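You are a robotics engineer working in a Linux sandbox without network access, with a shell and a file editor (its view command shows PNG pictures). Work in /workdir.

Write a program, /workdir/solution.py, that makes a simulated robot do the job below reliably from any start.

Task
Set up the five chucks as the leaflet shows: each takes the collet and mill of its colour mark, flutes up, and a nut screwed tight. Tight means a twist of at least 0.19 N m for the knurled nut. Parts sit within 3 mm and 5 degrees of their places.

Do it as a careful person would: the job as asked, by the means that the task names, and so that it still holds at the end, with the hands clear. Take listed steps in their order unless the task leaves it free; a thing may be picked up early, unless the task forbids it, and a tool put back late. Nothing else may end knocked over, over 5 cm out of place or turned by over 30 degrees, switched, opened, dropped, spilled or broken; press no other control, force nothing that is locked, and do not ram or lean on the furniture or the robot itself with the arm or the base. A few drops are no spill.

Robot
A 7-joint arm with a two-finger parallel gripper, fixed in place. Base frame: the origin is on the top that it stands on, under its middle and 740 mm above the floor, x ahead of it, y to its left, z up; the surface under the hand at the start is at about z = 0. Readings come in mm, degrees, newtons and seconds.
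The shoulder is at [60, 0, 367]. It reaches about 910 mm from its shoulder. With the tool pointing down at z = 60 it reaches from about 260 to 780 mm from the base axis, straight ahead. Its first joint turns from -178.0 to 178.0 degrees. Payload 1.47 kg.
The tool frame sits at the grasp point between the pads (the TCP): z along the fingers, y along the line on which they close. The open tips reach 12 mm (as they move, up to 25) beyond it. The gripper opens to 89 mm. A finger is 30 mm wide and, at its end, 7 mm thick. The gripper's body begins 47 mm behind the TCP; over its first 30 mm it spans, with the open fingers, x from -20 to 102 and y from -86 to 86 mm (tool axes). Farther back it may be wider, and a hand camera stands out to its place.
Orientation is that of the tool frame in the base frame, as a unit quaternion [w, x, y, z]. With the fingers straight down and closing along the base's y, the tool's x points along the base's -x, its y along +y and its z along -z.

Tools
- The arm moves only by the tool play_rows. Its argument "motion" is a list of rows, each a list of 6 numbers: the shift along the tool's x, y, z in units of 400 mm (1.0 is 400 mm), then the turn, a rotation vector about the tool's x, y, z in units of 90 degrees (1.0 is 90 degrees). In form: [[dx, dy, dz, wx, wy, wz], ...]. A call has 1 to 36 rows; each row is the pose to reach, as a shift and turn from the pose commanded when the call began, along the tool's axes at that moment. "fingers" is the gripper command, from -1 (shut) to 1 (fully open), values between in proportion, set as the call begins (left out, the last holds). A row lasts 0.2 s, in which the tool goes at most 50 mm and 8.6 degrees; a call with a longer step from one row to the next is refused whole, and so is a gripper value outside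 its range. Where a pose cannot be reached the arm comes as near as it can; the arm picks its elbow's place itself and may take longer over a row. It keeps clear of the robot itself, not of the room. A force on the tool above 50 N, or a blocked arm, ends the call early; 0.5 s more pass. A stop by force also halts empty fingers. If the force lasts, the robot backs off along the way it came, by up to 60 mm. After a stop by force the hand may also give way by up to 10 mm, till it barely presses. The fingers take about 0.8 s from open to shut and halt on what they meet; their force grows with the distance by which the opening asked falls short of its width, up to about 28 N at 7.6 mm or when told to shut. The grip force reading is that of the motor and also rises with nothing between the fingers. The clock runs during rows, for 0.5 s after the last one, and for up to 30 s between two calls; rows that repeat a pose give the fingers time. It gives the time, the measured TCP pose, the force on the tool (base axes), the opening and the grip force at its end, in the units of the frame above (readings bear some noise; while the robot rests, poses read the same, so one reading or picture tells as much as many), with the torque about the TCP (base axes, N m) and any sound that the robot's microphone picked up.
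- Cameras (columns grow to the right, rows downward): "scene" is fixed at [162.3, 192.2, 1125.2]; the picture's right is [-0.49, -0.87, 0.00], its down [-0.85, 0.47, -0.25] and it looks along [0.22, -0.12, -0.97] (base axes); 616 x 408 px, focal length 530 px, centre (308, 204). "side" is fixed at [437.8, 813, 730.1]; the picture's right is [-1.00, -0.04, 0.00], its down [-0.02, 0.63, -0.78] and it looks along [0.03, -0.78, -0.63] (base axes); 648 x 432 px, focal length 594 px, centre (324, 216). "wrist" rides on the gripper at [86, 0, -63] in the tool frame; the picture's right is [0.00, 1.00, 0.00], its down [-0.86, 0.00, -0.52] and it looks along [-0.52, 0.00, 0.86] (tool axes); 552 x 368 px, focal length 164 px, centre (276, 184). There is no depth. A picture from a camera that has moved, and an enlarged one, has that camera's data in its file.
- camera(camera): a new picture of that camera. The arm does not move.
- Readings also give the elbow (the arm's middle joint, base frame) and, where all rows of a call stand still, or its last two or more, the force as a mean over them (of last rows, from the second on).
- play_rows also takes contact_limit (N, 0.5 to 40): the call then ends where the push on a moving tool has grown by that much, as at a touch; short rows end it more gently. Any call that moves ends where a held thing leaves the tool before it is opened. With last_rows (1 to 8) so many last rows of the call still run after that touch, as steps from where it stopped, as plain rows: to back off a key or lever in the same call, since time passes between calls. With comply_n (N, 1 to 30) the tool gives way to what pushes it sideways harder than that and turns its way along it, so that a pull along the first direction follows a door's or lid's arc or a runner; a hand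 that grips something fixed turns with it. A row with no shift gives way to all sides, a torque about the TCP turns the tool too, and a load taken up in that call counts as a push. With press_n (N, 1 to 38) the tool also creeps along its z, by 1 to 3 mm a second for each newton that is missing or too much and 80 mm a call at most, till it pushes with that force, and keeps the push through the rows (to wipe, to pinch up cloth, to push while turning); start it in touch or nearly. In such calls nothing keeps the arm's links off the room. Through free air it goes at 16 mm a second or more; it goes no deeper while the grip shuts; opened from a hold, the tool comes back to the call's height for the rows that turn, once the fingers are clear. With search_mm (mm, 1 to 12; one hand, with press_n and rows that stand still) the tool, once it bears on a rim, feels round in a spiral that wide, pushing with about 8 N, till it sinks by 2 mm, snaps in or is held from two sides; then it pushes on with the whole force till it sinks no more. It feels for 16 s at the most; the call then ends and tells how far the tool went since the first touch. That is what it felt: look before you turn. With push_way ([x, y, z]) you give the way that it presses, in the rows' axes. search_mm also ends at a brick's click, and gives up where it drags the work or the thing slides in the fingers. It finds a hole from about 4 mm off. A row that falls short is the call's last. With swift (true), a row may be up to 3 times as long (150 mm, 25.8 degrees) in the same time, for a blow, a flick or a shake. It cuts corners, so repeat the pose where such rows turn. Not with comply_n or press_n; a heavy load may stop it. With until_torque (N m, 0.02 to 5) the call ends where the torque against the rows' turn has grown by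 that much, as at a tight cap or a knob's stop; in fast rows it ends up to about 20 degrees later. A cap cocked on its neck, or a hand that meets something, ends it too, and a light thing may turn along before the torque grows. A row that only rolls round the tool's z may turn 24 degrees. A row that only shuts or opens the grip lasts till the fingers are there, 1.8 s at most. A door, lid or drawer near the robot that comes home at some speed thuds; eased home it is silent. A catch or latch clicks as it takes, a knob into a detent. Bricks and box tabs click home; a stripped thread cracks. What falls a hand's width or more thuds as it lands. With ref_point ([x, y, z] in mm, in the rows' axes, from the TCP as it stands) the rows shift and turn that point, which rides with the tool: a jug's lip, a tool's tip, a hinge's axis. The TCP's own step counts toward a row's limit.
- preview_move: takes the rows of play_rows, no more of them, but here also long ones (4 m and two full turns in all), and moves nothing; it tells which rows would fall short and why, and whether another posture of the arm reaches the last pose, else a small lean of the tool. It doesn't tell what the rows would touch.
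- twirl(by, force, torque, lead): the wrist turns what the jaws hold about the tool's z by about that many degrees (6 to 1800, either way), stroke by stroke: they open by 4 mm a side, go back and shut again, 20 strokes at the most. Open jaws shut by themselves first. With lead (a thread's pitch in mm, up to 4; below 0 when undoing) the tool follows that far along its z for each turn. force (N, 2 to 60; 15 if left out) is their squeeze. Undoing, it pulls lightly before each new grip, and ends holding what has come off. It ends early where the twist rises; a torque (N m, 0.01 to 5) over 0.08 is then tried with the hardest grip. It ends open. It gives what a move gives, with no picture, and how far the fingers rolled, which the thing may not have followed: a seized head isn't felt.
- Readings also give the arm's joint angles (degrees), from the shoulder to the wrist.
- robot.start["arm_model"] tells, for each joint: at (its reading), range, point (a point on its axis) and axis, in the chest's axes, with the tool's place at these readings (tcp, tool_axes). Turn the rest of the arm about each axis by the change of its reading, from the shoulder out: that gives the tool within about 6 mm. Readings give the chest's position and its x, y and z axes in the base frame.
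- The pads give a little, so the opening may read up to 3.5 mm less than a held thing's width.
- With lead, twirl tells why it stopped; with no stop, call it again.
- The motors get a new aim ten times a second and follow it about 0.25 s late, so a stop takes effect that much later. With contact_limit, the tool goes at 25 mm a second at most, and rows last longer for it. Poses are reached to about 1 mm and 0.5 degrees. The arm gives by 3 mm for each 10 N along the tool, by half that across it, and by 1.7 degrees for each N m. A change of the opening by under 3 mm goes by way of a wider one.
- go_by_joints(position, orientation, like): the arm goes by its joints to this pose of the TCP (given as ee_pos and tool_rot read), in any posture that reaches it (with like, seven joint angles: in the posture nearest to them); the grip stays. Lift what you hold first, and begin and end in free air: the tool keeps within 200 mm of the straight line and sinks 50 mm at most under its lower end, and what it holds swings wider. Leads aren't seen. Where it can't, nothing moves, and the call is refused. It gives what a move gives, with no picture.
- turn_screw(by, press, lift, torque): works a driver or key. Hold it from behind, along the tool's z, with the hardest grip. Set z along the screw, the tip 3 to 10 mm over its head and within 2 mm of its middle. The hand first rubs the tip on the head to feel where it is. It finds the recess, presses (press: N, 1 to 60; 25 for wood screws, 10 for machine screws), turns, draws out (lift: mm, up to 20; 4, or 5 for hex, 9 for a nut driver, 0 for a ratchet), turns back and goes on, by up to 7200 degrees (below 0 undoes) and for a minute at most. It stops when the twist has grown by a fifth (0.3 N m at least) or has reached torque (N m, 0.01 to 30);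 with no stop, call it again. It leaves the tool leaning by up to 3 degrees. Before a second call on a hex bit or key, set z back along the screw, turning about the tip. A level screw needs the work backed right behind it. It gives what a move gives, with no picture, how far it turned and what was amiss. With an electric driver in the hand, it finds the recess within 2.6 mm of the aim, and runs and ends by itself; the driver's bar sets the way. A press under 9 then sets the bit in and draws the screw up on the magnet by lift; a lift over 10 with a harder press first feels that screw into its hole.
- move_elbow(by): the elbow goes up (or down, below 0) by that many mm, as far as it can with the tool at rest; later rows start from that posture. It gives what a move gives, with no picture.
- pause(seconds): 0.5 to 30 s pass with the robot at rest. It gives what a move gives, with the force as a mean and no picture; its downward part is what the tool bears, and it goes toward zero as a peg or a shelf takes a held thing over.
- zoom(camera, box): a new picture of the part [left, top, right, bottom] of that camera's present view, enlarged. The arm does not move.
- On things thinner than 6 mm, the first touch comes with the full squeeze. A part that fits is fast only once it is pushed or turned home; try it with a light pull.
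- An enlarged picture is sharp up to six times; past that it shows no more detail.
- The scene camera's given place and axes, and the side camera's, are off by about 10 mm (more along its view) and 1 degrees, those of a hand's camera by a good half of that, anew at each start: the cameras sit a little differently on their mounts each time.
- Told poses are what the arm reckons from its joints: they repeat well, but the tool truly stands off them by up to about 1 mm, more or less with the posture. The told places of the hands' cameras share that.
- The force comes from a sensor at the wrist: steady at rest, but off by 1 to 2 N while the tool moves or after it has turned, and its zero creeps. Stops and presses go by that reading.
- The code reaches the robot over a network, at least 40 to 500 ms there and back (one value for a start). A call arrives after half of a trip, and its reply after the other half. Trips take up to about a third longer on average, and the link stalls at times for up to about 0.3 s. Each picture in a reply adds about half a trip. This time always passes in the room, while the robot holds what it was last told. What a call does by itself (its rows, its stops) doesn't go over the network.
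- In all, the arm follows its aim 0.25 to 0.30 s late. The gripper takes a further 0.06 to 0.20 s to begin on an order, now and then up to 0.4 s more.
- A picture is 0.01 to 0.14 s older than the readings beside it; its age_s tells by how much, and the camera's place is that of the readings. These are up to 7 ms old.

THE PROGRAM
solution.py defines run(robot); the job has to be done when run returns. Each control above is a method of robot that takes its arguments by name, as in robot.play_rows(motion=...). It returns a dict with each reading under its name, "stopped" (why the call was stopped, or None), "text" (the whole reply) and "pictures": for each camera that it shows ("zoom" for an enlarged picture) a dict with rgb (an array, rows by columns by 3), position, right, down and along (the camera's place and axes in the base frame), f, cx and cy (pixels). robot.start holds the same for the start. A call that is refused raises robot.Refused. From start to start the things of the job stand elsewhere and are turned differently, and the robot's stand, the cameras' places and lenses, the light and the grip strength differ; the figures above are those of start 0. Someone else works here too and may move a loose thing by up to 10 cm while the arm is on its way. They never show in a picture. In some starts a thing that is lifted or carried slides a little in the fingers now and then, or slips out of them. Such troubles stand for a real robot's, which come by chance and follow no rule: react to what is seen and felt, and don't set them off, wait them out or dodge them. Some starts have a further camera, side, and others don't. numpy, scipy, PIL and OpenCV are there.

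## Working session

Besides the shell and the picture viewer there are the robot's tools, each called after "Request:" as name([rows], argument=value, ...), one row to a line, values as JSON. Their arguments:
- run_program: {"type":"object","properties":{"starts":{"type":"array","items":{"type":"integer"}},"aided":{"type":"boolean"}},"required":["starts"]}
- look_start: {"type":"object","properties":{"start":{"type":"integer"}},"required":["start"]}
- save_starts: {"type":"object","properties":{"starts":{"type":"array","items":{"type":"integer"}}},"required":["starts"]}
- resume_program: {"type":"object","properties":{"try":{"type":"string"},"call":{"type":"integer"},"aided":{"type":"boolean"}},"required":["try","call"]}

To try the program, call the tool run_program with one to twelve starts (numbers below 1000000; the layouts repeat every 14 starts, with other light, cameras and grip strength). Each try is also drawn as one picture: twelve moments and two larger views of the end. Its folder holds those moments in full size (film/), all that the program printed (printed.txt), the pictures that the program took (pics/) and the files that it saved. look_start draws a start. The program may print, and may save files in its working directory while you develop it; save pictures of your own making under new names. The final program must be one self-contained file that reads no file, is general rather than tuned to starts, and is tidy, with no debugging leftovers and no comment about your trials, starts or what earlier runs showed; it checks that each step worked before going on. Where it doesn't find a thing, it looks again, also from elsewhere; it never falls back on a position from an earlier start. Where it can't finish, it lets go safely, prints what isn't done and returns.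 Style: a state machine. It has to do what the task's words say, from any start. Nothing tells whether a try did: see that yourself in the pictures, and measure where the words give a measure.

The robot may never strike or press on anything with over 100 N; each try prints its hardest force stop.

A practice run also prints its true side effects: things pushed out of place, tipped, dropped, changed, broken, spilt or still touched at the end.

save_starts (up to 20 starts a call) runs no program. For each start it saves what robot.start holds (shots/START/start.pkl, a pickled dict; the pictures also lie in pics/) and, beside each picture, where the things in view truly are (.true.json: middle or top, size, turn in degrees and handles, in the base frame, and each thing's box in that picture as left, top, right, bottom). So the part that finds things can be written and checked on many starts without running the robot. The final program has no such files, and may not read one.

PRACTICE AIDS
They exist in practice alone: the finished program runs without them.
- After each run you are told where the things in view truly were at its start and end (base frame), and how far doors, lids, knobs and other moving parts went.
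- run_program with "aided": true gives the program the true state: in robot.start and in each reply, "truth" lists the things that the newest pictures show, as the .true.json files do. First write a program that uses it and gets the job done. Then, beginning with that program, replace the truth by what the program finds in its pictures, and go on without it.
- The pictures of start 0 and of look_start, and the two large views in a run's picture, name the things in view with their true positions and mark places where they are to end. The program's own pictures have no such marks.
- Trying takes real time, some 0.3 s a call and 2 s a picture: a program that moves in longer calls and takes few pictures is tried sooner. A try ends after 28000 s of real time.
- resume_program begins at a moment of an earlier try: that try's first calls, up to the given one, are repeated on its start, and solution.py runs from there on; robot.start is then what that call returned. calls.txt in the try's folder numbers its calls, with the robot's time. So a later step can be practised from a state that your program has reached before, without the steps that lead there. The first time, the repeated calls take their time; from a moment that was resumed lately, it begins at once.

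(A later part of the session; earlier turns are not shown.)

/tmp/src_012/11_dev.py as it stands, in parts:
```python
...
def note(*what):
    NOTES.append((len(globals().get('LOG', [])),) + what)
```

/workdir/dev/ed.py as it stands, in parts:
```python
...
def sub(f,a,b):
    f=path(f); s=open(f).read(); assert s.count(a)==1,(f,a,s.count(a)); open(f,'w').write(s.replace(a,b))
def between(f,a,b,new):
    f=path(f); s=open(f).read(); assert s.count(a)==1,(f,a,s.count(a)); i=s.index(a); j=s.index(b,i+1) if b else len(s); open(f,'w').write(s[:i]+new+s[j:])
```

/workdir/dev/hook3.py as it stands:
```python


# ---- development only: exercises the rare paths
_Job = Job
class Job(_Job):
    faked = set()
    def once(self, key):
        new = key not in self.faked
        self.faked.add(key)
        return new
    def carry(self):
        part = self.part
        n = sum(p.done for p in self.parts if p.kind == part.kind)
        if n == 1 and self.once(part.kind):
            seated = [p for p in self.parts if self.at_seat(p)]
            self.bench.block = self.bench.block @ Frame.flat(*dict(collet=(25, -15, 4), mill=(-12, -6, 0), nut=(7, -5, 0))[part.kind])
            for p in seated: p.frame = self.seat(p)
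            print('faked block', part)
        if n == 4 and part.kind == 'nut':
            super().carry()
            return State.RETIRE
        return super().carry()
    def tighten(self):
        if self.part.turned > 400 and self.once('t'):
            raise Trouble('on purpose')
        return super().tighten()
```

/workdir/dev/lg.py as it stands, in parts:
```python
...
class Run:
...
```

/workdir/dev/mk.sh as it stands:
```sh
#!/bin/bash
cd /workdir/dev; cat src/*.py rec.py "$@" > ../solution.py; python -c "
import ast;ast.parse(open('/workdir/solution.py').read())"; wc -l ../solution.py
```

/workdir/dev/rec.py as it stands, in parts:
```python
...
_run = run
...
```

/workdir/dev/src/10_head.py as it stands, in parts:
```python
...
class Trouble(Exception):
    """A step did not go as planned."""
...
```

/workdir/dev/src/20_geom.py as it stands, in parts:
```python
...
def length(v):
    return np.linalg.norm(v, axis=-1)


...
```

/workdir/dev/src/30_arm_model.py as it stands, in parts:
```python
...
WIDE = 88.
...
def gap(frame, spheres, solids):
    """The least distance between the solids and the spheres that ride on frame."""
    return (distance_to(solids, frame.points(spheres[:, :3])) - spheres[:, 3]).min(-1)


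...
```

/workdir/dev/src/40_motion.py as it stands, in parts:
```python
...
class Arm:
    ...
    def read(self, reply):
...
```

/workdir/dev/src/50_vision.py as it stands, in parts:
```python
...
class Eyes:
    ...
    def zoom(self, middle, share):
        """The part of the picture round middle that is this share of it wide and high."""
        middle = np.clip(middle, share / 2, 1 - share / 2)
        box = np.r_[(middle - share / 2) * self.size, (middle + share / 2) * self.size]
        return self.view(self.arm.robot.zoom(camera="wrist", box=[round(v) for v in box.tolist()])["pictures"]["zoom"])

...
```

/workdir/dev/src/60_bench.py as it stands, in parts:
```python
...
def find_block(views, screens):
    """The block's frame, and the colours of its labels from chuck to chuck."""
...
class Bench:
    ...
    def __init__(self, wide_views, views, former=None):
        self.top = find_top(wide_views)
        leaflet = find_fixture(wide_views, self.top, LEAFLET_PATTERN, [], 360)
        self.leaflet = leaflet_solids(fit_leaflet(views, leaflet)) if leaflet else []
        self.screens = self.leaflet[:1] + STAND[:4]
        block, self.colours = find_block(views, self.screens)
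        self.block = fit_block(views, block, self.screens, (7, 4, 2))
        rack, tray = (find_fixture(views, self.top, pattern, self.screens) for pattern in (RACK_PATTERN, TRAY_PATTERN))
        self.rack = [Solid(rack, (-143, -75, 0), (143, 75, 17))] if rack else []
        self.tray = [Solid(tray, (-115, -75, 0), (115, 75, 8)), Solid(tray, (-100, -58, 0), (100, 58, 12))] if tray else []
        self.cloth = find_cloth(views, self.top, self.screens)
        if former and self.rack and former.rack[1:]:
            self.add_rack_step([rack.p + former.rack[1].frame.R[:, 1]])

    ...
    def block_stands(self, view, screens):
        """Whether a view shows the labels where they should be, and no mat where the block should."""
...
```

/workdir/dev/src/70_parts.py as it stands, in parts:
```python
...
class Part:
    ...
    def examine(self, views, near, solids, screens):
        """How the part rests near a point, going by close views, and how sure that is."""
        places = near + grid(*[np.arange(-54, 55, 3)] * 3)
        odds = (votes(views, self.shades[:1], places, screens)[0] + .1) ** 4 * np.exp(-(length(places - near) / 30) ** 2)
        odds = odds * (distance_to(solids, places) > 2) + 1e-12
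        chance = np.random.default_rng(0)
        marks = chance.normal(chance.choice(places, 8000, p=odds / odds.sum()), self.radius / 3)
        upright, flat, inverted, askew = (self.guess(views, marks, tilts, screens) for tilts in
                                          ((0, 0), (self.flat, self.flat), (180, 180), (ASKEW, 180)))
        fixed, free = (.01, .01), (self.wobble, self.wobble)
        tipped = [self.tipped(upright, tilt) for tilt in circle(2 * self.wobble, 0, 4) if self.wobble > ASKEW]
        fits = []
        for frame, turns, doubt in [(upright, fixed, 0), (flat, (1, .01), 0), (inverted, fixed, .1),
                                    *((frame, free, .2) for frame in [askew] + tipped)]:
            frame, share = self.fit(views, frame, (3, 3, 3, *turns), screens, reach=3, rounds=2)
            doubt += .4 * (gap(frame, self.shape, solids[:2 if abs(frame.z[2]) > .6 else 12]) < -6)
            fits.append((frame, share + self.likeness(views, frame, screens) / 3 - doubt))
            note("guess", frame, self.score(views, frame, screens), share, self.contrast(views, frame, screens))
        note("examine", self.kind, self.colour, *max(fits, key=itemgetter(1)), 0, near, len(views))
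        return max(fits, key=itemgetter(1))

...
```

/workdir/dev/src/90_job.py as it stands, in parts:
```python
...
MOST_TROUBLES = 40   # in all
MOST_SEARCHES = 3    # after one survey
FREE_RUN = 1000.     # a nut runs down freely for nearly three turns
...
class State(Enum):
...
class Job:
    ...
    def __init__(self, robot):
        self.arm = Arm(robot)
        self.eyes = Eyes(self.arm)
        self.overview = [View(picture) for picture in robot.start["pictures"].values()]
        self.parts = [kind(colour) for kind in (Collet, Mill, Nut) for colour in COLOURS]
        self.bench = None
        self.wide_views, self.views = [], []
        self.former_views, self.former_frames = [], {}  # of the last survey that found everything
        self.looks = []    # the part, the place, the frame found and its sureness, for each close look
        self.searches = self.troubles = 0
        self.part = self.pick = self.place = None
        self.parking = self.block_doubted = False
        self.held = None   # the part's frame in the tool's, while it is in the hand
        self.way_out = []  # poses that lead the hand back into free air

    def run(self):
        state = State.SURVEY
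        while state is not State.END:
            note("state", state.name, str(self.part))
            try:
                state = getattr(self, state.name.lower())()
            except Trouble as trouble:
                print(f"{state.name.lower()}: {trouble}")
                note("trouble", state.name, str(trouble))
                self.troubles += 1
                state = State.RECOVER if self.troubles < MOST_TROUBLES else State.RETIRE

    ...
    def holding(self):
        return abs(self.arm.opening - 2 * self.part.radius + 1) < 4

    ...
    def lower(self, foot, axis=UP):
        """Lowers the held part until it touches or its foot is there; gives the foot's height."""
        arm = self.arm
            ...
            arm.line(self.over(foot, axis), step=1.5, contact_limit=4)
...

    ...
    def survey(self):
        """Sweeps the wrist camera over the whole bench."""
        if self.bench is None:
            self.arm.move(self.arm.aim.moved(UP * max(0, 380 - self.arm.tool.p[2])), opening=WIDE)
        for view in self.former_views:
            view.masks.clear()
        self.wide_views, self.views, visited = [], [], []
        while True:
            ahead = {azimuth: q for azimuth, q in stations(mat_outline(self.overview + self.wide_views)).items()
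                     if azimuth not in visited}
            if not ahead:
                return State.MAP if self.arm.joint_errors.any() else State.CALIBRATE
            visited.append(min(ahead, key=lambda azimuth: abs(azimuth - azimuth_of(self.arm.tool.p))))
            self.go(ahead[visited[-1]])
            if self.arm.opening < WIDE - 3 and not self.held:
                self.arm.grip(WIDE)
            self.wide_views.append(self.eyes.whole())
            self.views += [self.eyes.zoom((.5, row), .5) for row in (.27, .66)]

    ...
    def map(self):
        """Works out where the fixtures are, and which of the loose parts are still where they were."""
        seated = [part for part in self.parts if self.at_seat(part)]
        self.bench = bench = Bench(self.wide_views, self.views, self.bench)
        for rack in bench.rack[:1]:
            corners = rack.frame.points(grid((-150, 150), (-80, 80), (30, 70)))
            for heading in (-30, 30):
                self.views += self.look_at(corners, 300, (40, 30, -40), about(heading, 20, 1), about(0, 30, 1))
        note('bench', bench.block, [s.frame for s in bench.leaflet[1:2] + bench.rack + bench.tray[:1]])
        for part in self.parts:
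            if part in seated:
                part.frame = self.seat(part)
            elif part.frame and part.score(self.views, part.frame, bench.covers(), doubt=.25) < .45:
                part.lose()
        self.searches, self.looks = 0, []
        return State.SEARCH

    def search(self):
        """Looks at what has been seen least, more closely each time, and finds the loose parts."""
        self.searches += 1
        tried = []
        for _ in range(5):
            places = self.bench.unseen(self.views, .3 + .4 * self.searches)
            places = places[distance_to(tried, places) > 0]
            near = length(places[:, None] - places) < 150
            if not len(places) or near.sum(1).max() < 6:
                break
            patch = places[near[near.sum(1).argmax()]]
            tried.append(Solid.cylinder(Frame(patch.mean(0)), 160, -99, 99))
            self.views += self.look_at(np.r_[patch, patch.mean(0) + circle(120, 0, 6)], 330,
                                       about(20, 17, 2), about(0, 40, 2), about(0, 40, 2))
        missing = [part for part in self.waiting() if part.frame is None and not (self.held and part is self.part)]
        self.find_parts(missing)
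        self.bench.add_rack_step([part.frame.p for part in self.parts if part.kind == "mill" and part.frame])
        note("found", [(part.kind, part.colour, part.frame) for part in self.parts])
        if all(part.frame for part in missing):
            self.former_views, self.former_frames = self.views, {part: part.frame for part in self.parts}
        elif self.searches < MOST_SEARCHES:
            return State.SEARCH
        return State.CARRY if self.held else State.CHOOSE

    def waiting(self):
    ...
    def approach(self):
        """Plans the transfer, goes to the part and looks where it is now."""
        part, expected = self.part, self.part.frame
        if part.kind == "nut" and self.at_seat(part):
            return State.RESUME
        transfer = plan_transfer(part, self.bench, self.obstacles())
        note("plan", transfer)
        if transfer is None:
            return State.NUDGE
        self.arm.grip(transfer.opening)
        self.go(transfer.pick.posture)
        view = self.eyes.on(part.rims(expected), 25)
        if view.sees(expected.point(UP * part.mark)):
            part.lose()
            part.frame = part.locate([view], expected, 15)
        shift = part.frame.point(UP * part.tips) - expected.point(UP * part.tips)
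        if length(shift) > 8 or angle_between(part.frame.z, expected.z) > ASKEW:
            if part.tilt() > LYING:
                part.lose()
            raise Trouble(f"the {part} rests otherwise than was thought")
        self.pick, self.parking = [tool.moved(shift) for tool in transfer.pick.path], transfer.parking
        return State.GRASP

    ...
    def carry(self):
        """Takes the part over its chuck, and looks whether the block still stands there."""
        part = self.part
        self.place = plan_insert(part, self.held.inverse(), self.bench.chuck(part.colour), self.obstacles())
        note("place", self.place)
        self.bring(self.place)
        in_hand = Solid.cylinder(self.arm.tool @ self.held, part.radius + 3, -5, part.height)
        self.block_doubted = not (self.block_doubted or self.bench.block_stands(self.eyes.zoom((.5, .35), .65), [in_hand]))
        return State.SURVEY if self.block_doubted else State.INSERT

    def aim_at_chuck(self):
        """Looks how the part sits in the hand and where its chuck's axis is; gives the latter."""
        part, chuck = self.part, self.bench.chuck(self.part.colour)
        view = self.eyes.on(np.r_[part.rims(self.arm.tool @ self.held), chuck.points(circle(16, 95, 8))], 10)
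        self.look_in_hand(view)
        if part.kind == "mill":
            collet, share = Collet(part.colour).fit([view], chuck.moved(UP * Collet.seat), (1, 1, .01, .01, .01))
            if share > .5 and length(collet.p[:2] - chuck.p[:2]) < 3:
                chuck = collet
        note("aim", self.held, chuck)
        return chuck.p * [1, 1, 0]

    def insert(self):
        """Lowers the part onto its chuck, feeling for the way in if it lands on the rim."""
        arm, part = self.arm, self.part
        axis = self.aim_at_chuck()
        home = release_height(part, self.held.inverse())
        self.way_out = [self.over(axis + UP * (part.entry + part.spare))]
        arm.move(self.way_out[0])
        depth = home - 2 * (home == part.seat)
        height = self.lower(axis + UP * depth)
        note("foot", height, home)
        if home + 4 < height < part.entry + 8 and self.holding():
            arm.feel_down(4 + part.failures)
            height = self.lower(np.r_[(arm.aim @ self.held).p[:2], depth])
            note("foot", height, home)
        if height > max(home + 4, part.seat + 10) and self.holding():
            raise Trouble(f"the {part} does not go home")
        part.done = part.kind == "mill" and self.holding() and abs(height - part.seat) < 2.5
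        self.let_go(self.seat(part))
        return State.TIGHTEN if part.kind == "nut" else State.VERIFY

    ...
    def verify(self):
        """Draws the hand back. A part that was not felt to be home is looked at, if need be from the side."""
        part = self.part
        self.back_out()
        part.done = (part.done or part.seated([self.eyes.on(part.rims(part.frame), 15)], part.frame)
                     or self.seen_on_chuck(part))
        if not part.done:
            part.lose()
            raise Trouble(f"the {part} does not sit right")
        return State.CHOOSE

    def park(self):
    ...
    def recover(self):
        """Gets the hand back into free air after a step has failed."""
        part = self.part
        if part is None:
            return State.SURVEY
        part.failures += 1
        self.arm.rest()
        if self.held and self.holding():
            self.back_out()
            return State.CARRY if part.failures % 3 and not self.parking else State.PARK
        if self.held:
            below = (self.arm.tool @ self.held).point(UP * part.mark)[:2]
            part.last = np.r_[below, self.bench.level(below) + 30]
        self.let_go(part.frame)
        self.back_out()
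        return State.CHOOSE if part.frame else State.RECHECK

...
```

```bash
cd /workdir/dev; cat > /tmp/e.py <<'E'
from ed import *
sub(60,'''        block, self.colours = find_block(views, self.screens)
''','''        block, self.colours = find_block(views, self.screens)
        if former and former.colours != self.colours:
            raise Trouble("the block's labels read otherwise than before")
''')
sub(70,'''            fits.append((frame, share''','''            doubt += .25 * (gap(frame, self.shape, solids) > 10)
            fits.append((frame, share''')
sub(90,'''        self.searches = self.troubles = 0
''','''        self.searches = self.troubles = self.alarms = 0
''')
sub(90,"self.parking = self.block_doubted = False","self.parking = self.map_doubted = False")
sub(90,"if self.arm.opening < WIDE - 3 and not self.held:","if self.arm.opening < WIDE - 3:")
sub(90,"if part.frame is None and not (self.held and part is self.part)]","if part.frame is None]")
sub(90,"        return State.CARRY if self.held else State.CHOOSE\n","        return State.CHOOSE\n")
sub(90,"self.searches, self.looks = 0, []","self.searches, self.looks, self.map_doubted = 0, [], False")
sub(90,'''        part, expected = self.part, self.part.frame
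''','''        part, expected = self.part, self.part.frame
        if self.map_doubted:
            return State.SURVEY
''')
between(90,"        self.block_doubted = not (","    def aim_at_chuck",'''        if self.alarms < MOST_ALARMS and not self.bench.block_stands(self.eyes.zoom((.5, .35), .65), [in_hand]):
            self.alarms += 1
            self.map_doubted = True
            raise Trouble("the block is not where it was")
        return State.INSERT

''')
sub(90,'''MOST_SEARCHES =''','''MOST_ALARMS = 3      # that the block has moved
MOST_SEARCHES =''')
sub(90,'''            return State.CARRY if part.failures % 3 and not self.parking else State.PARK
''','''            self.map_doubted |= part.failures % 3 == 0
            return State.PARK if self.parking or self.map_doubted else State.CARRY
''')
sub(90,'''self.holding() and abs(height - part.seat) < 2.5
''','''self.holding() and abs(height - part.seat) < 2.5 and aside < 6
''')
sub(90,'''        part.done = part.kind == "mill"''','''        aside = length(((arm.tool @ self.held).p - axis)[:2])
        part.done = part.kind == "mill"''')
E
./py /tmp/e.py; cat ed.py; grep -n -A14 "def carry" src/90_job.py; cat src/10_head.py src/30_arm_model.py
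```

```text
import glob
def path(f): return glob.glob(f"/workdir/dev/src/{f}*.py")[0] if isinstance(f,int) else f
def sub(f,a,b):
    f=path(f); s=open(f).read(); assert s.count(a)==1,(f,a,s.count(a)); open(f,'w').write(s.replace(a,b))
def between(f,a,b,new):
    f=path(f); s=open(f).read(); assert s.count(a)==1,(f,a,s.count(a)); i=s.index(a); j=s.index(b,i+1) if b else len(s); open(f,'w').write(s[:i]+new+s[j:])
357:    def carry(self):
358-        """Takes the part over its chuck, and looks whether the block still stands there."""
359-        part = self.part
360-        self.place = plan_insert(part, self.held.inverse(), self.bench.chuck(part.colour), self.obstacles())
361-        note("place", self.place)
362-        self.bring(self.place)
363-        in_hand = Solid.cylinder(self.arm.tool @ self.held, part.radius + 3, -5, part.height)
364-        if self.alarms < MOST_ALARMS and not self.bench.block_stands(self.eyes.zoom((.5, .35), .65), [in_hand]):
365-            self.alarms += 1
366-            self.map_doubted = True
367-            raise Trouble("the block is not where it was")
368-        return State.INSERT
369-
370-    def aim_at_chuck(self):
371-        """Looks how the part sits in the hand and where its chuck's axis is; gives the latter."""
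"""Sets up five collet chucks: all collets, then all mills, then all nuts.

The wrist camera surveys the bench and is calibrated on the block's labels.
Every grasp and route is planned against a model of the arm and the bench,
and each step is checked by sight or touch before the next one begins.
Lengths are in mm and angles in degrees, in the base frame unless stated.
"""
from copy import copy
from enum import Enum, auto
from functools import cached_property, lru_cache, partial
from itertools import product
from operator import attrgetter, itemgetter
from typing import Callable, NamedTuple

import cv2
import numpy as np
from scipy.optimize import least_squares, linear_sum_assignment
from scipy.spatial.transform import Rotation

UP = np.array([0., 0., 1.])


class Trouble(Exception):
    """A step did not go as planned."""


class NoWay(Trouble):
    """A move was not begun, as no way was found for it."""


# --------------------------------------------------------- model of the arm

SHOULDER = np.array([60., 0., 367.])
UPPER, UPPER_OFFSET, FORE, FORE_OFFSET = 293., 52.5, 342.5, 77.5
WRIST_TO_TOOL = np.array([-76., 0., 246.8])
JOINT_LOW = np.array([-175., -116, -175, -3, -175, -60, -175])
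JOINT_HIGH = np.array([175., 118, 175, 181, 175, 178, 175])
WIDE = 88.
PLATE = Solid(Frame.flat(0, 0), (-145, -128, 75), (135, 205, 100))
STAND = [PLATE,
         Solid.cylinder(Frame.flat(0, 0), 107, 0, 75),
         Solid.cylinder(Frame.flat(60, 0), 63, 100, 110),
         Solid.cylinder(Frame.flat(60, 0), 46, 100, 367),
         Solid.cylinder(Frame.flat(-100, 160), 45, 100, 1500)]


def link_frames(q):
    """The frames of the seven links at joint angles q; the last is the tool's."""
    q = np.asarray(q, float)
    R1 = rot(2, q[..., 0])
    R2 = R1 @ rot(1, q[..., 1])
    R3 = R2 @ rot(2, q[..., 2])
    R4 = R3 @ rot(1, q[..., 3])
    R5 = R4 @ rot(2, q[..., 4])
    R6 = R5 @ rot(1, q[..., 5])
    elbow = SHOULDER + R3 @ [UPPER_OFFSET, 0, UPPER]
    wrist = elbow + R4 @ [-FORE_OFFSET, 0, FORE]
    shoulder = np.broadcast_to(SHOULDER, elbow.shape)
    return [Frame(shoulder, R1), Frame(shoulder, R2), Frame(elbow, R3), Frame(elbow, R4),
            Frame(wrist, R5), Frame(wrist, R6),
            Frame(wrist + R6 @ WRIST_TO_TOOL, R6 @ rot(2, q[..., 6] + 180))]


def tool_at(q):
    return link_frames(q)[-1]


def drift(readings, errors):
    """What takes a told pose to the true one, if the joints' readings have these errors."""
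    return tool_at(readings + errors) @ tool_at(readings).inverse()


def postures(tool, roll):
    """The four postures that reach tool with the last joint at roll; NaN if none."""
    R6 = tool.R @ rot(2, 180 - roll)
    span = tool.p - R6 @ WRIST_TO_TOOL - SHOULDER
    way = unit(span)
    upper, fore = np.hypot(UPPER, UPPER_OFFSET), np.hypot(FORE, FORE_OFFSET)
    crank = np.arctan2(FORE_OFFSET, FORE)
    found = []
    with np.errstate(invalid='ignore', divide='ignore'):
        bend = np.arccos((length(span) ** 2 - upper ** 2 - fore ** 2) / (2 * upper * fore))
        q4 = np.degrees(bend + np.arctan2(UPPER_OFFSET, UPPER) + crank)
        cone = np.arctan2(upper * np.sin(bend), fore + upper * np.cos(bend)) + crank
        along = (R6[..., 1] * way).sum(-1)
        across = R6[..., 1] - along[..., None] * way
        share = (-along / (length(across) * np.tan(cone)))[..., None]
        across = unit(across)
        for side in (1, -1):
            out = share * across + side * np.sqrt(1 - share ** 2) * np.cross(way, across)
            z4 = np.cos(cone)[..., None] * way + np.sin(cone)[..., None] * out
            y4 = np.cross(way, out)
            R4 = np.stack([np.cross(y4, z4), y4, z4], -1)
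            R3, W = R4 @ rot(1, -q4), transposed(R4) @ R6
            q1 = bearing(R3[..., 1, 2], R3[..., 0, 2])
            q2 = angle_between(R3[..., 2], UP)
            q3 = bearing(R3[..., 2, 1], -R3[..., 2, 0])
            rest = [q4, bearing(-W[..., 0, 1], W[..., 1, 1]), bearing(-W[..., 2, 0], W[..., 2, 2]),
                    np.broadcast_to(roll, q1.shape)]
            found.append(np.stack([q1, q2, q3] + rest, -1))
            found.append(np.stack([wrap(q1 + 180), -q2, wrap(q3 + 180)] + rest, -1))
    return np.stack(found, -2)


def nearest_posture(tool, q):
    """The posture nearest to q that reaches tool with the same last joint."""
    options = postures(tool, q[..., 6])
    change = np.nan_to_num(np.abs(options - q[..., None, :]).max(-1), nan=1e3)
    return np.take_along_axis(options, change.argmin(-1)[..., None, None], -2)[..., 0, :]


def plain_posture(azimuth, reach, height, lean=0., roll=0.):
    """The arm in one upright plane, with the tool leaning outward by lean."""
    tool = Frame(np.array([SHOULDER[0] + reach, 0., height]), rot(1, -lean) @ rot(0, 180))
    options = postures(tool, np.array(0.))
    q = options[np.nan_to_num(np.abs(options[:, [0, 2, 4]]).sum(1), nan=1e3).argmin()]
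    return q + [azimuth, 0, 0, 0, 0, 0, roll]


def joint_margin(q):
    return np.nan_to_num(np.minimum(q - JOINT_LOW, JOINT_HIGH - q).min(-1), nan=-1e3)


def azimuth_of(point):
    return bearing(point[..., 1] - SHOULDER[1], point[..., 0] - SHOULDER[0])


def reach_of(point):
    return length(point[..., :2] - SHOULDER[:2])


def tip_reach(opening):
    """How far the fingertips stand beyond the tool's origin."""
    return np.sqrt(55 ** 2 - (opening / 2 - 9) ** 2) - 30


def beads(start, end, radius, end_radius=None):
    """A row of spheres, each as x, y, z and radius."""
    end_radius = end_radius or radius
    count = int(np.ceil(length(np.subtract(end, start)) / (.9 * min(radius, end_radius)))) + 1
    return np.c_[np.linspace(start, end, count), np.linspace(radius, end_radius, count)]


LINK_SPHERES = [
    beads((0, -8, 0), (0, 60, 0), 47),
    np.r_[beads((0, 75, 0), (0, 70, 110), 42), beads((0, 40, 135), (0, 0, 140), 47),
          beads((0, 0, 170), (0, 0, 200), 47)],
    np.r_[beads((-52, 0, -80), (-52, 0, 0), 47), beads((0, 15, 0), (0, -60, 0), 45)],
    np.r_[beads((0, -70, 0), (-65, -65, 75), 40), beads((-77, 0, 90), (-77, 0, 180), 43)],
    np.r_[beads((0, -15, -140), (0, -70, -75), 32, 22), beads((0, -75, -55), (0, -75, -30), 22),
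          beads((0, -58, 0), (0, -30, 0), 38)],
    np.r_[beads((0, 0, 0), (0, 22, 0), 39), beads((-38, 10, 0), (-38, 10, 30), 40),
          beads((-76, 0, -10), (-76, 0, 100), 39)]]
PALM_SPHERES = np.r_[beads((0, -30, -70), (0, 30, -70), 23), beads((0, -24, -100), (0, 24, -100), 30),
                     beads((0, -10, -130), (0, 10, -130), 38), beads((-42, 0, -95), (-42, 0, -110), 20),
                     beads((50, 0, -114), (72, 0, -98), 11), [[91, 0, -80, 24]]]


@lru_cache
def finger_spheres(opening):
    half, tip = opening / 2, tip_reach(opening)
    knuckle = np.arctan2(tip + 30, half - 9) - np.radians(24.5)
    one = [[x, half + 3.5, tip - back, 4] for x in (-12, -4, 4, 12) for back in (3, 10)]
    one += [[x, half + 7.5, tip - back, 8] for x in (-8, 8) for back in (19, 33)]
    one += [[x, half + out, tip - back, 10] for x in (-7, 7) for out, back in ((12, 48), (24, 62))]
    one += [[0, 33 + 49 * np.cos(knuckle), -91 + 49 * np.sin(knuckle), 10.5]]
    return np.r_[one, np.multiply(one, [1, -1, 1, 1])]


def hand_spheres(opening, load=None):
    spheres = [finger_spheres(round(float(opening))), PALM_SPHERES]
    return np.concatenate(spheres if load is None else spheres + [load])


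def gap(frame, spheres, solids):
    """The least distance between the solids and the spheres that ride on frame."""
    return (distance_to(solids, frame.points(spheres[:, :3])) - spheres[:, 3]).min(-1)


def arm_gap(frames, solids):
    centres = np.concatenate([frames[k].points(LINK_SPHERES[k][:, :3]) for k in range(2, 6)], -2)
    return (distance_to(solids, centres) - np.concatenate(LINK_SPHERES[2:])[:, 3]).min(-1)


def self_gap(frames):
    """How far the robot is from where its own guard against self-collision sets in."""
    guarded = [spheres + [0, 0, 0, 24] for spheres in LINK_SPHERES]
    guarded.append(np.r_[finger_spheres(WIDE)[::2] + [0, 0, 0, 10], PALM_SPHERES + [0, 0, 0, 22]])
    gaps = []
    for k in range(2, 7):
        centres = frames[k].points(guarded[k][:, :3])
        nearest = distance_to(STAND, centres)
        for j in range(k - 2 if k > 4 else k - 3):
            others = frames[j].points(LINK_SPHERES[j][:, :3])
            between = length(centres[..., None, :] - others[..., None, :, :]) - LINK_SPHERES[j][:, 3]
            nearest = np.minimum(nearest, between.min(-1))
        gaps.append((nearest - guarded[k][:, 3]).min(-1))
    return np.min(gaps, 0)
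```

```bash
cd /workdir/dev; cat > /tmp/e.py <<'E'
from ed import *
sub(90,'''            except Trouble as trouble:
                print(f"{state.name.lower()}: {trouble}")
                note("trouble", state.name, str(trouble))
''','''            except Exception as trouble:  # whatever has gone wrong, the hand must not be left in the work
                print(f"{state.name.lower()}: {trouble}")
                note("trouble", state.name, str(trouble), isinstance(trouble, Trouble) or print(__import__("traceback").format_exc()[-700:]))
''')
E
./py /tmp/e.py; cat > /tmp/a.py <<'E'
from lg import *
P=[Run(s).L[0]['reply']['ee_pos'] for s in ('021_171','021_172')]
s=open('hook3.py').read()+f'''

def run(robot, _run=run):
    global Job
    if length(np.subtract({P}, robot.start['ee_pos'])).min() > .6: Job = _Job
    _run(robot)
'''
open('/tmp/hook.py','w').write(s); print(P, Run('020_157').L[0]['reply']['ee_pos'])
E
./py /tmp/a.py; ./mk.sh /tmp/hook.py; cat rec.py
```

```text
[[401.4, -229.5, 333.7], [459.0, -59.9, 322.9]] [309.8, 350.4, 343.0]
2462 ../solution.py


# ---- development only: recorder
import pickle as _pickle, time as _time, traceback as _tb
_run = run
LOG = []
class _Rec:
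    def __init__(s, robot):
        s._r = robot; s.start = robot.start; s.Refused = robot.Refused
        s._add('start', {}, robot.start)
    def _add(s, name, kw, r):
        d = {k: v for k, v in r.items() if k != 'pictures'}
        d['pictures'] = {c: {k: v for k, v in p.items() if k != 'rgb'} for c, p in r.get('pictures', {}).items()}
        d['text'] = '\n'.join(l for l in d.get('text', '').split('\n') if not l.startswith('truth'))
        LOG.append(dict(name=name, kw=kw, reply=d, wall=_time.time(), cpu=_time.process_time(), mb=__import__('resource').getrusage(0).ru_maxrss // 1024,
                        stack=[f.name for f in _tb.extract_stack()[-9:-2]]))
    def __getattr__(s, name):
        def f(**kw):
            try: r = getattr(s._r, name)(**kw)
            except s._r.Refused as e:
                s._add(name, kw, dict(refused=str(e))); raise
            s._add(name, kw, r); return r
        return f
def _plain(x):
    if isinstance(x, Frame): return dict(F=(x.p, x.R))
    if isinstance(x, (tuple, list)): return [_plain(y) for y in x]
    return x
def run(robot):
    np.set_printoptions(precision=1, suppress=True, linewidth=170)
    try: _run(_Rec(robot))
    finally:
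        _pickle.dump(dict(log=LOG, notes=_plain(NOTES)), open('log.pkl', 'wb'))
        print('calls', len(LOG), 'wall', round(LOG[-1]['wall'] - LOG[0]['wall']), 'cpu', round(LOG[-1]['cpu'] - LOG[0]['cpu']), 'MB', LOG[-1]['mb'])
```

Request:
run_program(starts=[171,172,173,174,175,176,177,178], aided=true)

```text
start 171: the program ran to its end; ended at 1378 s after 765 calls; force stops 0; side effects: none; picture: runs/022_start171/film.png
truly, at the start (base frame, mm): chuck setting block middle [298.0, 133.0, 46.0], turned -51.0 degrees; red-topped collet middle [777.0, 188.0, 20.0], turned -73.0 degrees; red-banded mill middle [571.0, 304.0, 47.0], turned -132.0 degrees; yellow-topped collet middle [365.0, 297.0, 20.0], turned -103.0 degrees; yellow-banded mill middle [738.0, 154.0, 41.0], turned -132.0 degrees; green-topped collet middle [500.0, 124.0, 20.0], turned -10.0 degrees; green-banded mill middle [654.0, 229.0, 51.0], turned -132.0 degrees; blue-topped collet middle [817.0, -52.0, 20.0], turned -102.0 degrees; blue-banded mill middle [613.0, 267.0, 43.0], turned -132.0 degrees; white-topped collet middle [803.0, 34.0, 20.0], turned -107.0 degrees; white-banded mill middle [696.0, 192.0, 48.0], turned -132.0 degrees; knurled nut middle [176.0, -18.0, 11.0], turned -103.0 degrees; knurled nut middle [189.0, -350.0, 19.0], turned -77.0 degrees; knurled nut middle [200.0, -205.0, 19.0], turned -137.0 degrees; knurled nut middle [265.0, -84.0, 11.0], turned -11.0 degrees; knurled nut middle [313.0, -190.0, 11.0], turned -65.0 degrees
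truly, at the end (base frame, mm): chuck setting block middle [298.0, 133.0, 46.0], turned -51.0 degrees; red-topped collet middle [195.0, 261.0, 82.0], turned 13.0 degrees; red-banded mill middle [195.0, 261.0, 104.0], turned 34.0 degrees; yellow-topped collet middle [248.0, 197.0, 82.0], turned -112.0 degrees; yellow-banded mill middle [248.0, 197.0, 98.0], turned -109.0 degrees; green-topped collet middle [298.0, 133.0, 82.0], turned 25.0 degrees; green-banded mill middle [298.0, 133.0, 108.0], turned -133.0 degrees; blue-topped collet middle [349.0, 68.0, 82.0], turned 150.0 degrees; blue-banded mill middle [349.0, 68.0, 100.0], turned -141.0 degrees; white-topped collet middle [400.0, 5.0, 82.0], turned -57.0 degrees; white-banded mill middle [400.0, 5.0, 105.0], turned -139.0 degrees; knurled nut middle [196.0, 261.0, 96.0], turned 121.0 degrees; knurled nut middle [349.0, 69.0, 92.0], turned 177.0 degrees; knurled nut middle [298.0, 133.0, 92.0], turned 44.0 degrees; knurled nut middle [247.0, 197.0, 92.0], turned 119.0 degrees; knurled nut middle [400.0, 4.0, 92.0], turned 122.0 degrees
faked block collet of the yellow chuck
carry: the block is not where it was
carry: a move by the joints ended early (the held thing left the tool; the commanded pose is now the measured one)
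faked block mill of the blue chuck
insert: the mill of the blue chuck does not go home
insert: the mill of the blue chuck does not go home
carry: the block is not where it was
tighten: on purpose
faked block nut of the white chuck
carry: the block is not where it was
not done: the nut of the red chuck
calls 766 wall 2087 cpu 247 MB 281

start 172: the program ran to its end; ended at 1464 s after 742 calls; force stops 0; side effects: none; picture: runs/022_start172/film.png
truly, at the start (base frame, mm): chuck setting block middle [400.0, 64.0, 46.0], turned -136.0 degrees; red-topped collet middle [517.0, 0.0, 20.0], turned 40.0 degrees; red-banded mill middle [624.0, 337.0, 47.0], turned -135.0 degrees; yellow-topped collet middle [534.0, 448.0, 20.0], turned -3.0 degrees; yellow-banded mill middle [783.0, 179.0, 41.0], turned -135.0 degrees; green-topped collet middle [789.0, 20.0, 20.0], turned 90.0 degrees; green-banded mill middle [704.0, 258.0, 51.0], turned -135.0 degrees; blue-topped collet middle [624.0, 102.0, 20.0], turned 10.0 degrees; blue-banded mill middle [664.0, 298.0, 43.0], turned -135.0 degrees; white-topped collet middle [849.0, 263.0, 20.0], turned 50.0 degrees; white-banded mill middle [743.0, 219.0, 48.0], turned -135.0 degrees; knurled nut middle [175.0, -105.0, 19.0], turned -134.0 degrees; knurled nut middle [188.0, 70.0, 11.0], turned -125.0 degrees; knurled nut middle [369.0, -294.0, 11.0], turned 103.0 degrees; knurled nut middle [399.0, -96.0, 11.0], turned -30.0 degrees; knurled nut middle [272.0, -322.0, 16.0], turned 125.0 degrees
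truly, at the end (base frame, mm): chuck setting block middle [400.0, 64.0, 46.0], turned -136.0 degrees; red-topped collet middle [518.0, 178.0, 82.0], turned 56.0 degrees; red-banded mill middle [518.0, 179.0, 104.0], turned -142.0 degrees; yellow-topped collet middle [459.0, 121.0, 82.0], turned -18.0 degrees; yellow-banded mill middle [459.0, 121.0, 98.0], turned -137.0 degrees; green-topped collet middle [400.0, 63.0, 82.0], turned 63.0 degrees; green-banded mill middle [400.0, 63.0, 108.0], turned -177.0 degrees; blue-topped collet middle [342.0, 7.0, 82.0], turned 19.0 degrees; blue-banded mill middle [342.0, 7.0, 100.0], turned -154.0 degrees; white-topped collet middle [282.0, -50.0, 82.0], turned 141.0 degrees; white-banded mill middle [282.0, -50.0, 105.0], turned -52.0 degrees; knurled nut middle [341.0, 7.0, 92.0], turned 33.0 degrees; knurled nut middle [518.0, 178.0, 92.0], turned -45.0 degrees; knurled nut middle [282.0, -50.0, 91.0], turned -30.0 degrees; knurled nut middle [459.0, 121.0, 92.0], turned 98.0 degrees; knurled nut middle [400.0, 64.0, 96.0], turned -72.0 degrees
grasp: the fingers did not close on the collet of the blue chuck
faked block collet of the blue chuck
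carry: the block is not where it was
faked block mill of the blue chuck
carry: the block is not where it was
tighten: on purpose
approach: the nut of the green chuck rests otherwise than was thought
faked block nut of the green chuck
carry: the block is not where it was
not done: the nut of the green chuck
calls 743 wall 2223 cpu 286 MB 333

start 173: the program ran to its end; ended at 1014 s after 552 calls; force stops 0; side effects: none; picture: runs/022_start173/film.png
truly, at the start (base frame, mm): chuck setting block middle [348.0, 27.0, 46.0], turned 46.0 degrees; red-topped collet middle [451.0, -46.0, 20.0], turned 95.0 degrees; red-banded mill middle [595.0, 285.0, 47.0], turned -131.0 degrees; yellow-topped collet middle [297.0, 215.0, 20.0], turned 16.0 degrees; yellow-banded mill middle [764.0, 137.0, 41.0], turned -131.0 degrees; green-topped collet middle [868.0, 123.0, 20.0], turned -83.0 degrees; green-banded mill middle [680.0, 211.0, 51.0], turned -131.0 degrees; blue-topped collet middle [460.0, 324.0, 20.0], turned 136.0 degrees; blue-banded mill middle [638.0, 248.0, 43.0], turned -131.0 degrees; white-topped collet middle [627.0, 151.0, 25.0], turned -131.0 degrees; white-banded mill middle [722.0, 174.0, 48.0], turned -131.0 degrees; knurled nut middle [138.0, -152.0, 19.0], turned -135.0 degrees; knurled nut middle [111.0, -239.0, 19.0], turned -135.0 degrees; knurled nut middle [248.0, 156.0, 11.0], turned -56.0 degrees; knurled nut middle [135.0, -433.0, 11.0], turned 60.0 degrees; knurled nut middle [368.0, -410.0, 11.0], turned 120.0 degrees
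truly, at the end (base frame, mm): chuck setting block middle [348.0, 27.0, 46.0], turned 46.0 degrees; red-topped collet middle [234.0, -91.0, 82.0], turned -64.0 degrees; red-banded mill middle [235.0, -92.0, 104.0], turned 61.0 degrees; yellow-topped collet middle [291.0, -32.0, 82.0], turned -24.0 degrees; yellow-banded mill middle [291.0, -32.0, 98.0], turned -33.0 degrees; green-topped collet middle [348.0, 27.0, 82.0], turned 15.0 degrees; green-banded mill middle [349.0, 26.0, 108.0], turned -142.0 degrees; blue-topped collet middle [405.0, 86.0, 82.0], turned 118.0 degrees; blue-banded mill middle [405.0, 87.0, 100.0], turned -138.0 degrees; white-topped collet middle [461.0, 145.0, 82.0], turned -104.0 degrees; white-banded mill middle [461.0, 144.0, 105.0], turned -102.0 degrees; knurled nut middle [348.0, 27.0, 92.0], turned 118.0 degrees; knurled nut middle [461.0, 145.0, 92.0], turned 121.0 degrees; knurled nut middle [404.0, 86.0, 91.0], turned 15.0 degrees; knurled nut middle [234.0, -91.0, 92.0], turned 103.0 degrees; knurled nut middle [291.0, -32.0, 91.0], turned -37.0 degrees
calls 553 wall 1820 cpu 135 MB 331

start 174: the program ran to its end; ended at 950 s after 523 calls; force stops 0; side effects: none; picture: runs/022_start174/film.png
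truly, at the start (base frame, mm): chuck setting block middle [388.0, 61.0, 46.0], turned -134.0 degrees; red-topped collet middle [617.0, 144.0, 20.0], turned 122.0 degrees; red-banded mill middle [624.0, 337.0, 47.0], turned -135.0 degrees; yellow-topped collet middle [360.0, 256.0, 20.0], turned -47.0 degrees; yellow-banded mill middle [783.0, 179.0, 41.0], turned -135.0 degrees; green-topped collet middle [776.0, 62.0, 20.0], turned -60.0 degrees; green-banded mill middle [704.0, 258.0, 51.0], turned -135.0 degrees; blue-topped collet middle [517.0, 374.0, 20.0], turned 17.0 degrees; blue-banded mill middle [664.0, 298.0, 43.0], turned -135.0 degrees; white-topped collet middle [866.0, 100.0, 20.0], turned 35.0 degrees; white-banded mill middle [743.0, 219.0, 48.0], turned -135.0 degrees; knurled nut middle [364.0, -127.0, 11.0], turned -47.0 degrees; knurled nut middle [107.0, -199.0, 19.0], turned -140.0 degrees; knurled nut middle [187.0, -334.0, 17.0], turned -44.0 degrees; knurled nut middle [369.0, -304.0, 11.0], turned 53.0 degrees; knurled nut middle [250.0, -246.0, 19.0], turned -140.0 degrees
truly, at the end (base frame, mm): chuck setting block middle [388.0, 61.0, 46.0], turned -134.0 degrees; red-topped collet middle [502.0, 179.0, 82.0], turned 106.0 degrees; red-banded mill middle [502.0, 179.0, 104.0], turned -150.0 degrees; yellow-topped collet middle [445.0, 121.0, 82.0], turned -41.0 degrees; yellow-banded mill middle [445.0, 121.0, 98.0], turned -135.0 degrees; green-topped collet middle [388.0, 62.0, 82.0], turned 133.0 degrees; green-banded mill middle [388.0, 62.0, 108.0], turned -119.0 degrees; blue-topped collet middle [331.0, 2.0, 82.0], turned -27.0 degrees; blue-banded mill middle [331.0, 2.0, 100.0], turned 180.0 degrees; white-topped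 collet middle [274.0, -57.0, 82.0], turned 143.0 degrees; white-banded mill middle [273.0, -57.0, 105.0], turned -45.0 degrees; knurled nut middle [388.0, 61.0, 92.0], turned 108.0 degrees; knurled nut middle [501.0, 179.0, 92.0], turned 109.0 degrees; knurled nut middle [445.0, 120.0, 92.0], turned -175.0 degrees; knurled nut middle [331.0, 2.0, 92.0], turned -89.0 degrees; knurled nut middle [274.0, -57.0, 91.0], turned 75.0 degrees
approach: the nut of the yellow chuck rests otherwise than was thought
calls 524 wall 1649 cpu 139 MB 329

start 175: the program ran to its end; ended at 936 s after 534 calls; force stops 0; side effects: none; picture: runs/022_start175/film.png
truly, at the start (base frame, mm): chuck setting block middle [400.0, 53.0, 46.0], turned -135.0 degrees; red-topped collet middle [434.0, 334.0, 20.0], turned 102.0 degrees; red-banded mill middle [624.0, 337.0, 47.0], turned -135.0 degrees; yellow-topped collet middle [390.0, 213.0, 20.0], turned -68.0 degrees; yellow-banded mill middle [783.0, 179.0, 41.0], turned -135.0 degrees; green-topped collet middle [467.0, -48.0, 20.0], turned 124.0 degrees; green-banded mill middle [704.0, 258.0, 51.0], turned -135.0 degrees; blue-topped collet middle [597.0, 78.0, 20.0], turned -142.0 degrees; blue-banded mill middle [664.0, 298.0, 43.0], turned -135.0 degrees; white-topped collet middle [827.0, 269.0, 20.0], turned -25.0 degrees; white-banded mill middle [743.0, 219.0, 48.0], turned -135.0 degrees; knurled nut middle [174.0, -113.0, 19.0], turned -135.0 degrees; knurled nut middle [407.0, -321.0, 11.0], turned -128.0 degrees; knurled nut middle [275.0, 100.0, 11.0], turned 77.0 degrees; knurled nut middle [44.0, -297.0, 11.0], turned -121.0 degrees; knurled nut middle [279.0, -305.0, 18.0], turned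 -131.0 degrees
truly, at the end (base frame, mm): chuck setting block middle [400.0, 53.0, 46.0], turned -135.0 degrees; red-topped collet middle [516.0, 169.0, 82.0], turned 79.0 degrees; red-banded mill middle [516.0, 169.0, 104.0], turned -135.0 degrees; yellow-topped collet middle [458.0, 111.0, 82.0], turned -74.0 degrees; yellow-banded mill middle [457.0, 111.0, 98.0], turned -143.0 degrees; green-topped collet middle [400.0, 53.0, 82.0], turned 128.0 degrees; green-banded mill middle [400.0, 53.0, 108.0], turned -135.0 degrees; blue-topped collet middle [342.0, -5.0, 82.0], turned -150.0 degrees; blue-banded mill middle [342.0, -5.0, 100.0], turned -172.0 degrees; white-topped collet middle [283.0, -63.0, 82.0], turned 65.0 degrees; white-banded mill middle [283.0, -63.0, 105.0], turned -45.0 degrees; knurled nut middle [342.0, -5.0, 92.0], turned 67.0 degrees; knurled nut middle [457.0, 111.0, 92.0], turned 73.0 degrees; knurled nut middle [515.0, 169.0, 91.0], turned 176.0 degrees; knurled nut middle [400.0, 53.0, 92.0], turned 61.0 degrees; knurled nut middle [284.0, -63.0, 92.0], turned 69.0 degrees
approach: the nut of the white chuck rests otherwise than was thought
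calls 535 wall 1647 cpu 163 MB 330

start 176: the program ran to its end; ended at 1025 s after 571 calls; force stops 0; side effects: none; picture: runs/022_start176/film.png
truly, at the start (base frame, mm): chuck setting block middle [243.0, -340.0, 46.0], turned -85.0 degrees; red-topped collet middle [357.0, -354.0, 20.0], turned -9.0 degrees; red-banded mill middle [193.0, 16.0, 47.0], turned -86.0 degrees; yellow-topped collet middle [112.0, -296.0, 20.0], turned -140.0 degrees; yellow-banded mill middle [417.0, 32.0, 41.0], turned -86.0 degrees; green-topped collet middle [532.0, -70.0, 20.0], turned -21.0 degrees; green-banded mill middle [305.0, 24.0, 51.0], turned -86.0 degrees; blue-topped collet middle [108.0, -148.0, 20.0], turned 32.0 degrees; blue-banded mill middle [249.0, 20.0, 43.0], turned -86.0 degrees; white-topped collet middle [482.0, 115.0, 20.0], turned -32.0 degrees; white-banded mill middle [361.0, 28.0, 48.0], turned -86.0 degrees; knurled nut middle [190.0, -614.0, 19.0], turned -92.0 degrees; knurled nut middle [410.0, -615.0, 16.0], turned 89.0 degrees; knurled nut middle [275.0, -616.0, 19.0], turned -92.0 degrees; knurled nut middle [224.0, -746.0, 16.0], turned 130.0 degrees; knurled nut middle [400.0, -727.0, 16.0], turned 87.0 degrees
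truly, at the end (base frame, mm): chuck setting block middle [243.0, -340.0, 46.0], turned -85.0 degrees; red-topped collet middle [229.0, -176.0, 82.0], turned 79.0 degrees; red-banded mill middle [229.0, -176.0, 104.0], turned -138.0 degrees; yellow-topped collet middle [236.0, -258.0, 82.0], turned -105.0 degrees; yellow-banded mill middle [236.0, -258.0, 98.0], turned -116.0 degrees; green-topped collet middle [242.0, -340.0, 82.0], turned -117.0 degrees; green-banded mill middle [242.0, -341.0, 108.0], turned 161.0 degrees; blue-topped collet middle [250.0, -422.0, 82.0], turned 44.0 degrees; blue-banded mill middle [250.0, -422.0, 100.0], turned -169.0 degrees; white-topped collet middle [257.0, -503.0, 82.0], turned -112.0 degrees; white-banded mill middle [257.0, -503.0, 105.0], turned 177.0 degrees; knurled nut middle [236.0, -258.0, 92.0], turned 22.0 degrees; knurled nut middle [250.0, -422.0, 92.0], turned 55.0 degrees; knurled nut middle [256.0, -503.0, 92.0], turned 54.0 degrees; knurled nut middle [243.0, -340.0, 92.0], turned -79.0 degrees; knurled nut middle [229.0, -176.0, 92.0], turned -129.0 degrees
approach: the nut of the blue chuck rests otherwise than was thought
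approach: the nut of the green chuck rests otherwise than was thought
approach: the nut of the red chuck rests otherwise than was thought
calls 572 wall 1703 cpu 192 MB 340

start 177: the program ran to its end; ended at 1058 s after 530 calls; force stops 0; side effects: none; picture: runs/022_start177/film.png
truly, at the start (base frame, mm): chuck setting block middle [351.0, 28.0, 46.0], turned -136.0 degrees; red-topped collet middle [538.0, 44.0, 20.0], turned 82.0 degrees; red-banded mill middle [589.0, 302.0, 47.0], turned -135.0 degrees; yellow-topped collet middle [473.0, 327.0, 20.0], turned 86.0 degrees; yellow-banded mill middle [747.0, 144.0, 41.0], turned -135.0 degrees; green-topped collet middle [474.0, -21.0, 20.0], turned -48.0 degrees; green-banded mill middle [668.0, 223.0, 51.0], turned -135.0 degrees; blue-topped collet middle [770.0, 13.0, 20.0], turned 59.0 degrees; blue-banded mill middle [629.0, 262.0, 43.0], turned -135.0 degrees; white-topped collet middle [761.0, 225.0, 20.0], turned -23.0 degrees; white-banded mill middle [708.0, 183.0, 48.0], turned -135.0 degrees; knurled nut middle [138.0, -152.0, 19.0], turned -135.0 degrees; knurled nut middle [73.0, -395.0, 11.0], turned 41.0 degrees; knurled nut middle [198.0, -212.0, 19.0], turned -135.0 degrees; knurled nut middle [332.0, -158.0, 11.0], turned -117.0 degrees; knurled nut middle [329.0, -371.0, 11.0], turned -58.0 degrees
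truly, at the end (base frame, mm): chuck setting block middle [351.0, 28.0, 46.0], turned -136.0 degrees; red-topped collet middle [469.0, 142.0, 82.0], turned 86.0 degrees; red-banded mill middle [469.0, 142.0, 104.0], turned -158.0 degrees; yellow-topped collet middle [410.0, 85.0, 82.0], turned 69.0 degrees; yellow-banded mill middle [410.0, 85.0, 98.0], turned -158.0 degrees; green-topped collet middle [351.0, 28.0, 82.0], turned -40.0 degrees; green-banded mill middle [351.0, 28.0, 108.0], turned -143.0 degrees; blue-topped collet middle [292.0, -29.0, 82.0], turned 125.0 degrees; blue-banded mill middle [292.0, -29.0, 100.0], turned 179.0 degrees; white-topped collet middle [232.0, -86.0, 82.0], turned -167.0 degrees; white-banded mill middle [232.0, -86.0, 105.0], turned 39.0 degrees; knurled nut middle [233.0, -86.0, 92.0], turned -96.0 degrees; knurled nut middle [351.0, 28.0, 92.0], turned -128.0 degrees; knurled nut middle [292.0, -29.0, 92.0], turned 7.0 degrees; knurled nut middle [468.0, 142.0, 92.0], turned 9.0 degrees; knurled nut middle [409.0, 85.0, 92.0], turned 157.0 degrees
calls 531 wall 1760 cpu 149 MB 237

start 178: the program ran to its end; ended at 1097 s after 573 calls; force stops 0; side effects: none; picture: runs/022_start178/film.png
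truly, at the start (base frame, mm): chuck setting block middle [344.0, 36.0, 46.0], turned -122.0 degrees; red-topped collet middle [770.0, 8.0, 20.0], turned -67.0 degrees; red-banded mill middle [589.0, 302.0, 47.0], turned -135.0 degrees; yellow-topped collet middle [532.0, 245.0, 25.0], turned -135.0 degrees; yellow-banded mill middle [747.0, 144.0, 41.0], turned -135.0 degrees; green-topped collet middle [572.0, 206.0, 25.0], turned -135.0 degrees; green-banded mill middle [668.0, 223.0, 51.0], turned -135.0 degrees; blue-topped collet middle [790.0, 234.0, 20.0], turned 143.0 degrees; blue-banded mill middle [629.0, 262.0, 43.0], turned -135.0 degrees; white-topped collet middle [507.0, 314.0, 20.0], turned -11.0 degrees; white-banded mill middle [708.0, 183.0, 48.0], turned -135.0 degrees; knurled nut middle [110.0, -167.0, 19.0], turned -130.0 degrees; knurled nut middle [92.0, -255.0, 19.0], turned -130.0 degrees; knurled nut middle [198.0, -287.0, 19.0], turned 31.0 degrees; knurled nut middle [132.0, -408.0, 11.0], turned -17.0 degrees; knurled nut middle [302.0, -386.0, 11.0], turned 58.0 degrees
truly, at the end (base frame, mm): chuck setting block middle [344.0, 36.0, 46.0], turned -122.0 degrees; red-topped collet middle [430.0, 176.0, 82.0], turned 18.0 degrees; red-banded mill middle [430.0, 177.0, 104.0], turned -128.0 degrees; yellow-topped collet middle [386.0, 106.0, 82.0], turned -98.0 degrees; yellow-banded mill middle [386.0, 106.0, 98.0], turned -128.0 degrees; green-topped collet middle [343.0, 37.0, 82.0], turned -153.0 degrees; green-banded mill middle [343.0, 37.0, 108.0], turned -153.0 degrees; blue-topped collet middle [301.0, -33.0, 82.0], turned 180.0 degrees; blue-banded mill middle [301.0, -33.0, 100.0], turned -157.0 degrees; white-topped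 collet middle [258.0, -103.0, 82.0], turned 102.0 degrees; white-banded mill middle [258.0, -103.0, 105.0], turned -140.0 degrees; knurled nut middle [257.0, -103.0, 92.0], turned 70.0 degrees; knurled nut middle [300.0, -34.0, 92.0], turned 93.0 degrees; knurled nut middle [344.0, 36.0, 92.0], turned -112.0 degrees; knurled nut middle [387.0, 106.0, 92.0], turned -175.0 degrees; knurled nut middle [430.0, 176.0, 92.0], turned -104.0 degrees
carry: the collet of the blue chuck has left the fingers
approach: the collet of the blue chuck is not where it was
calls 574 wall 1871 cpu 176 MB 324
```

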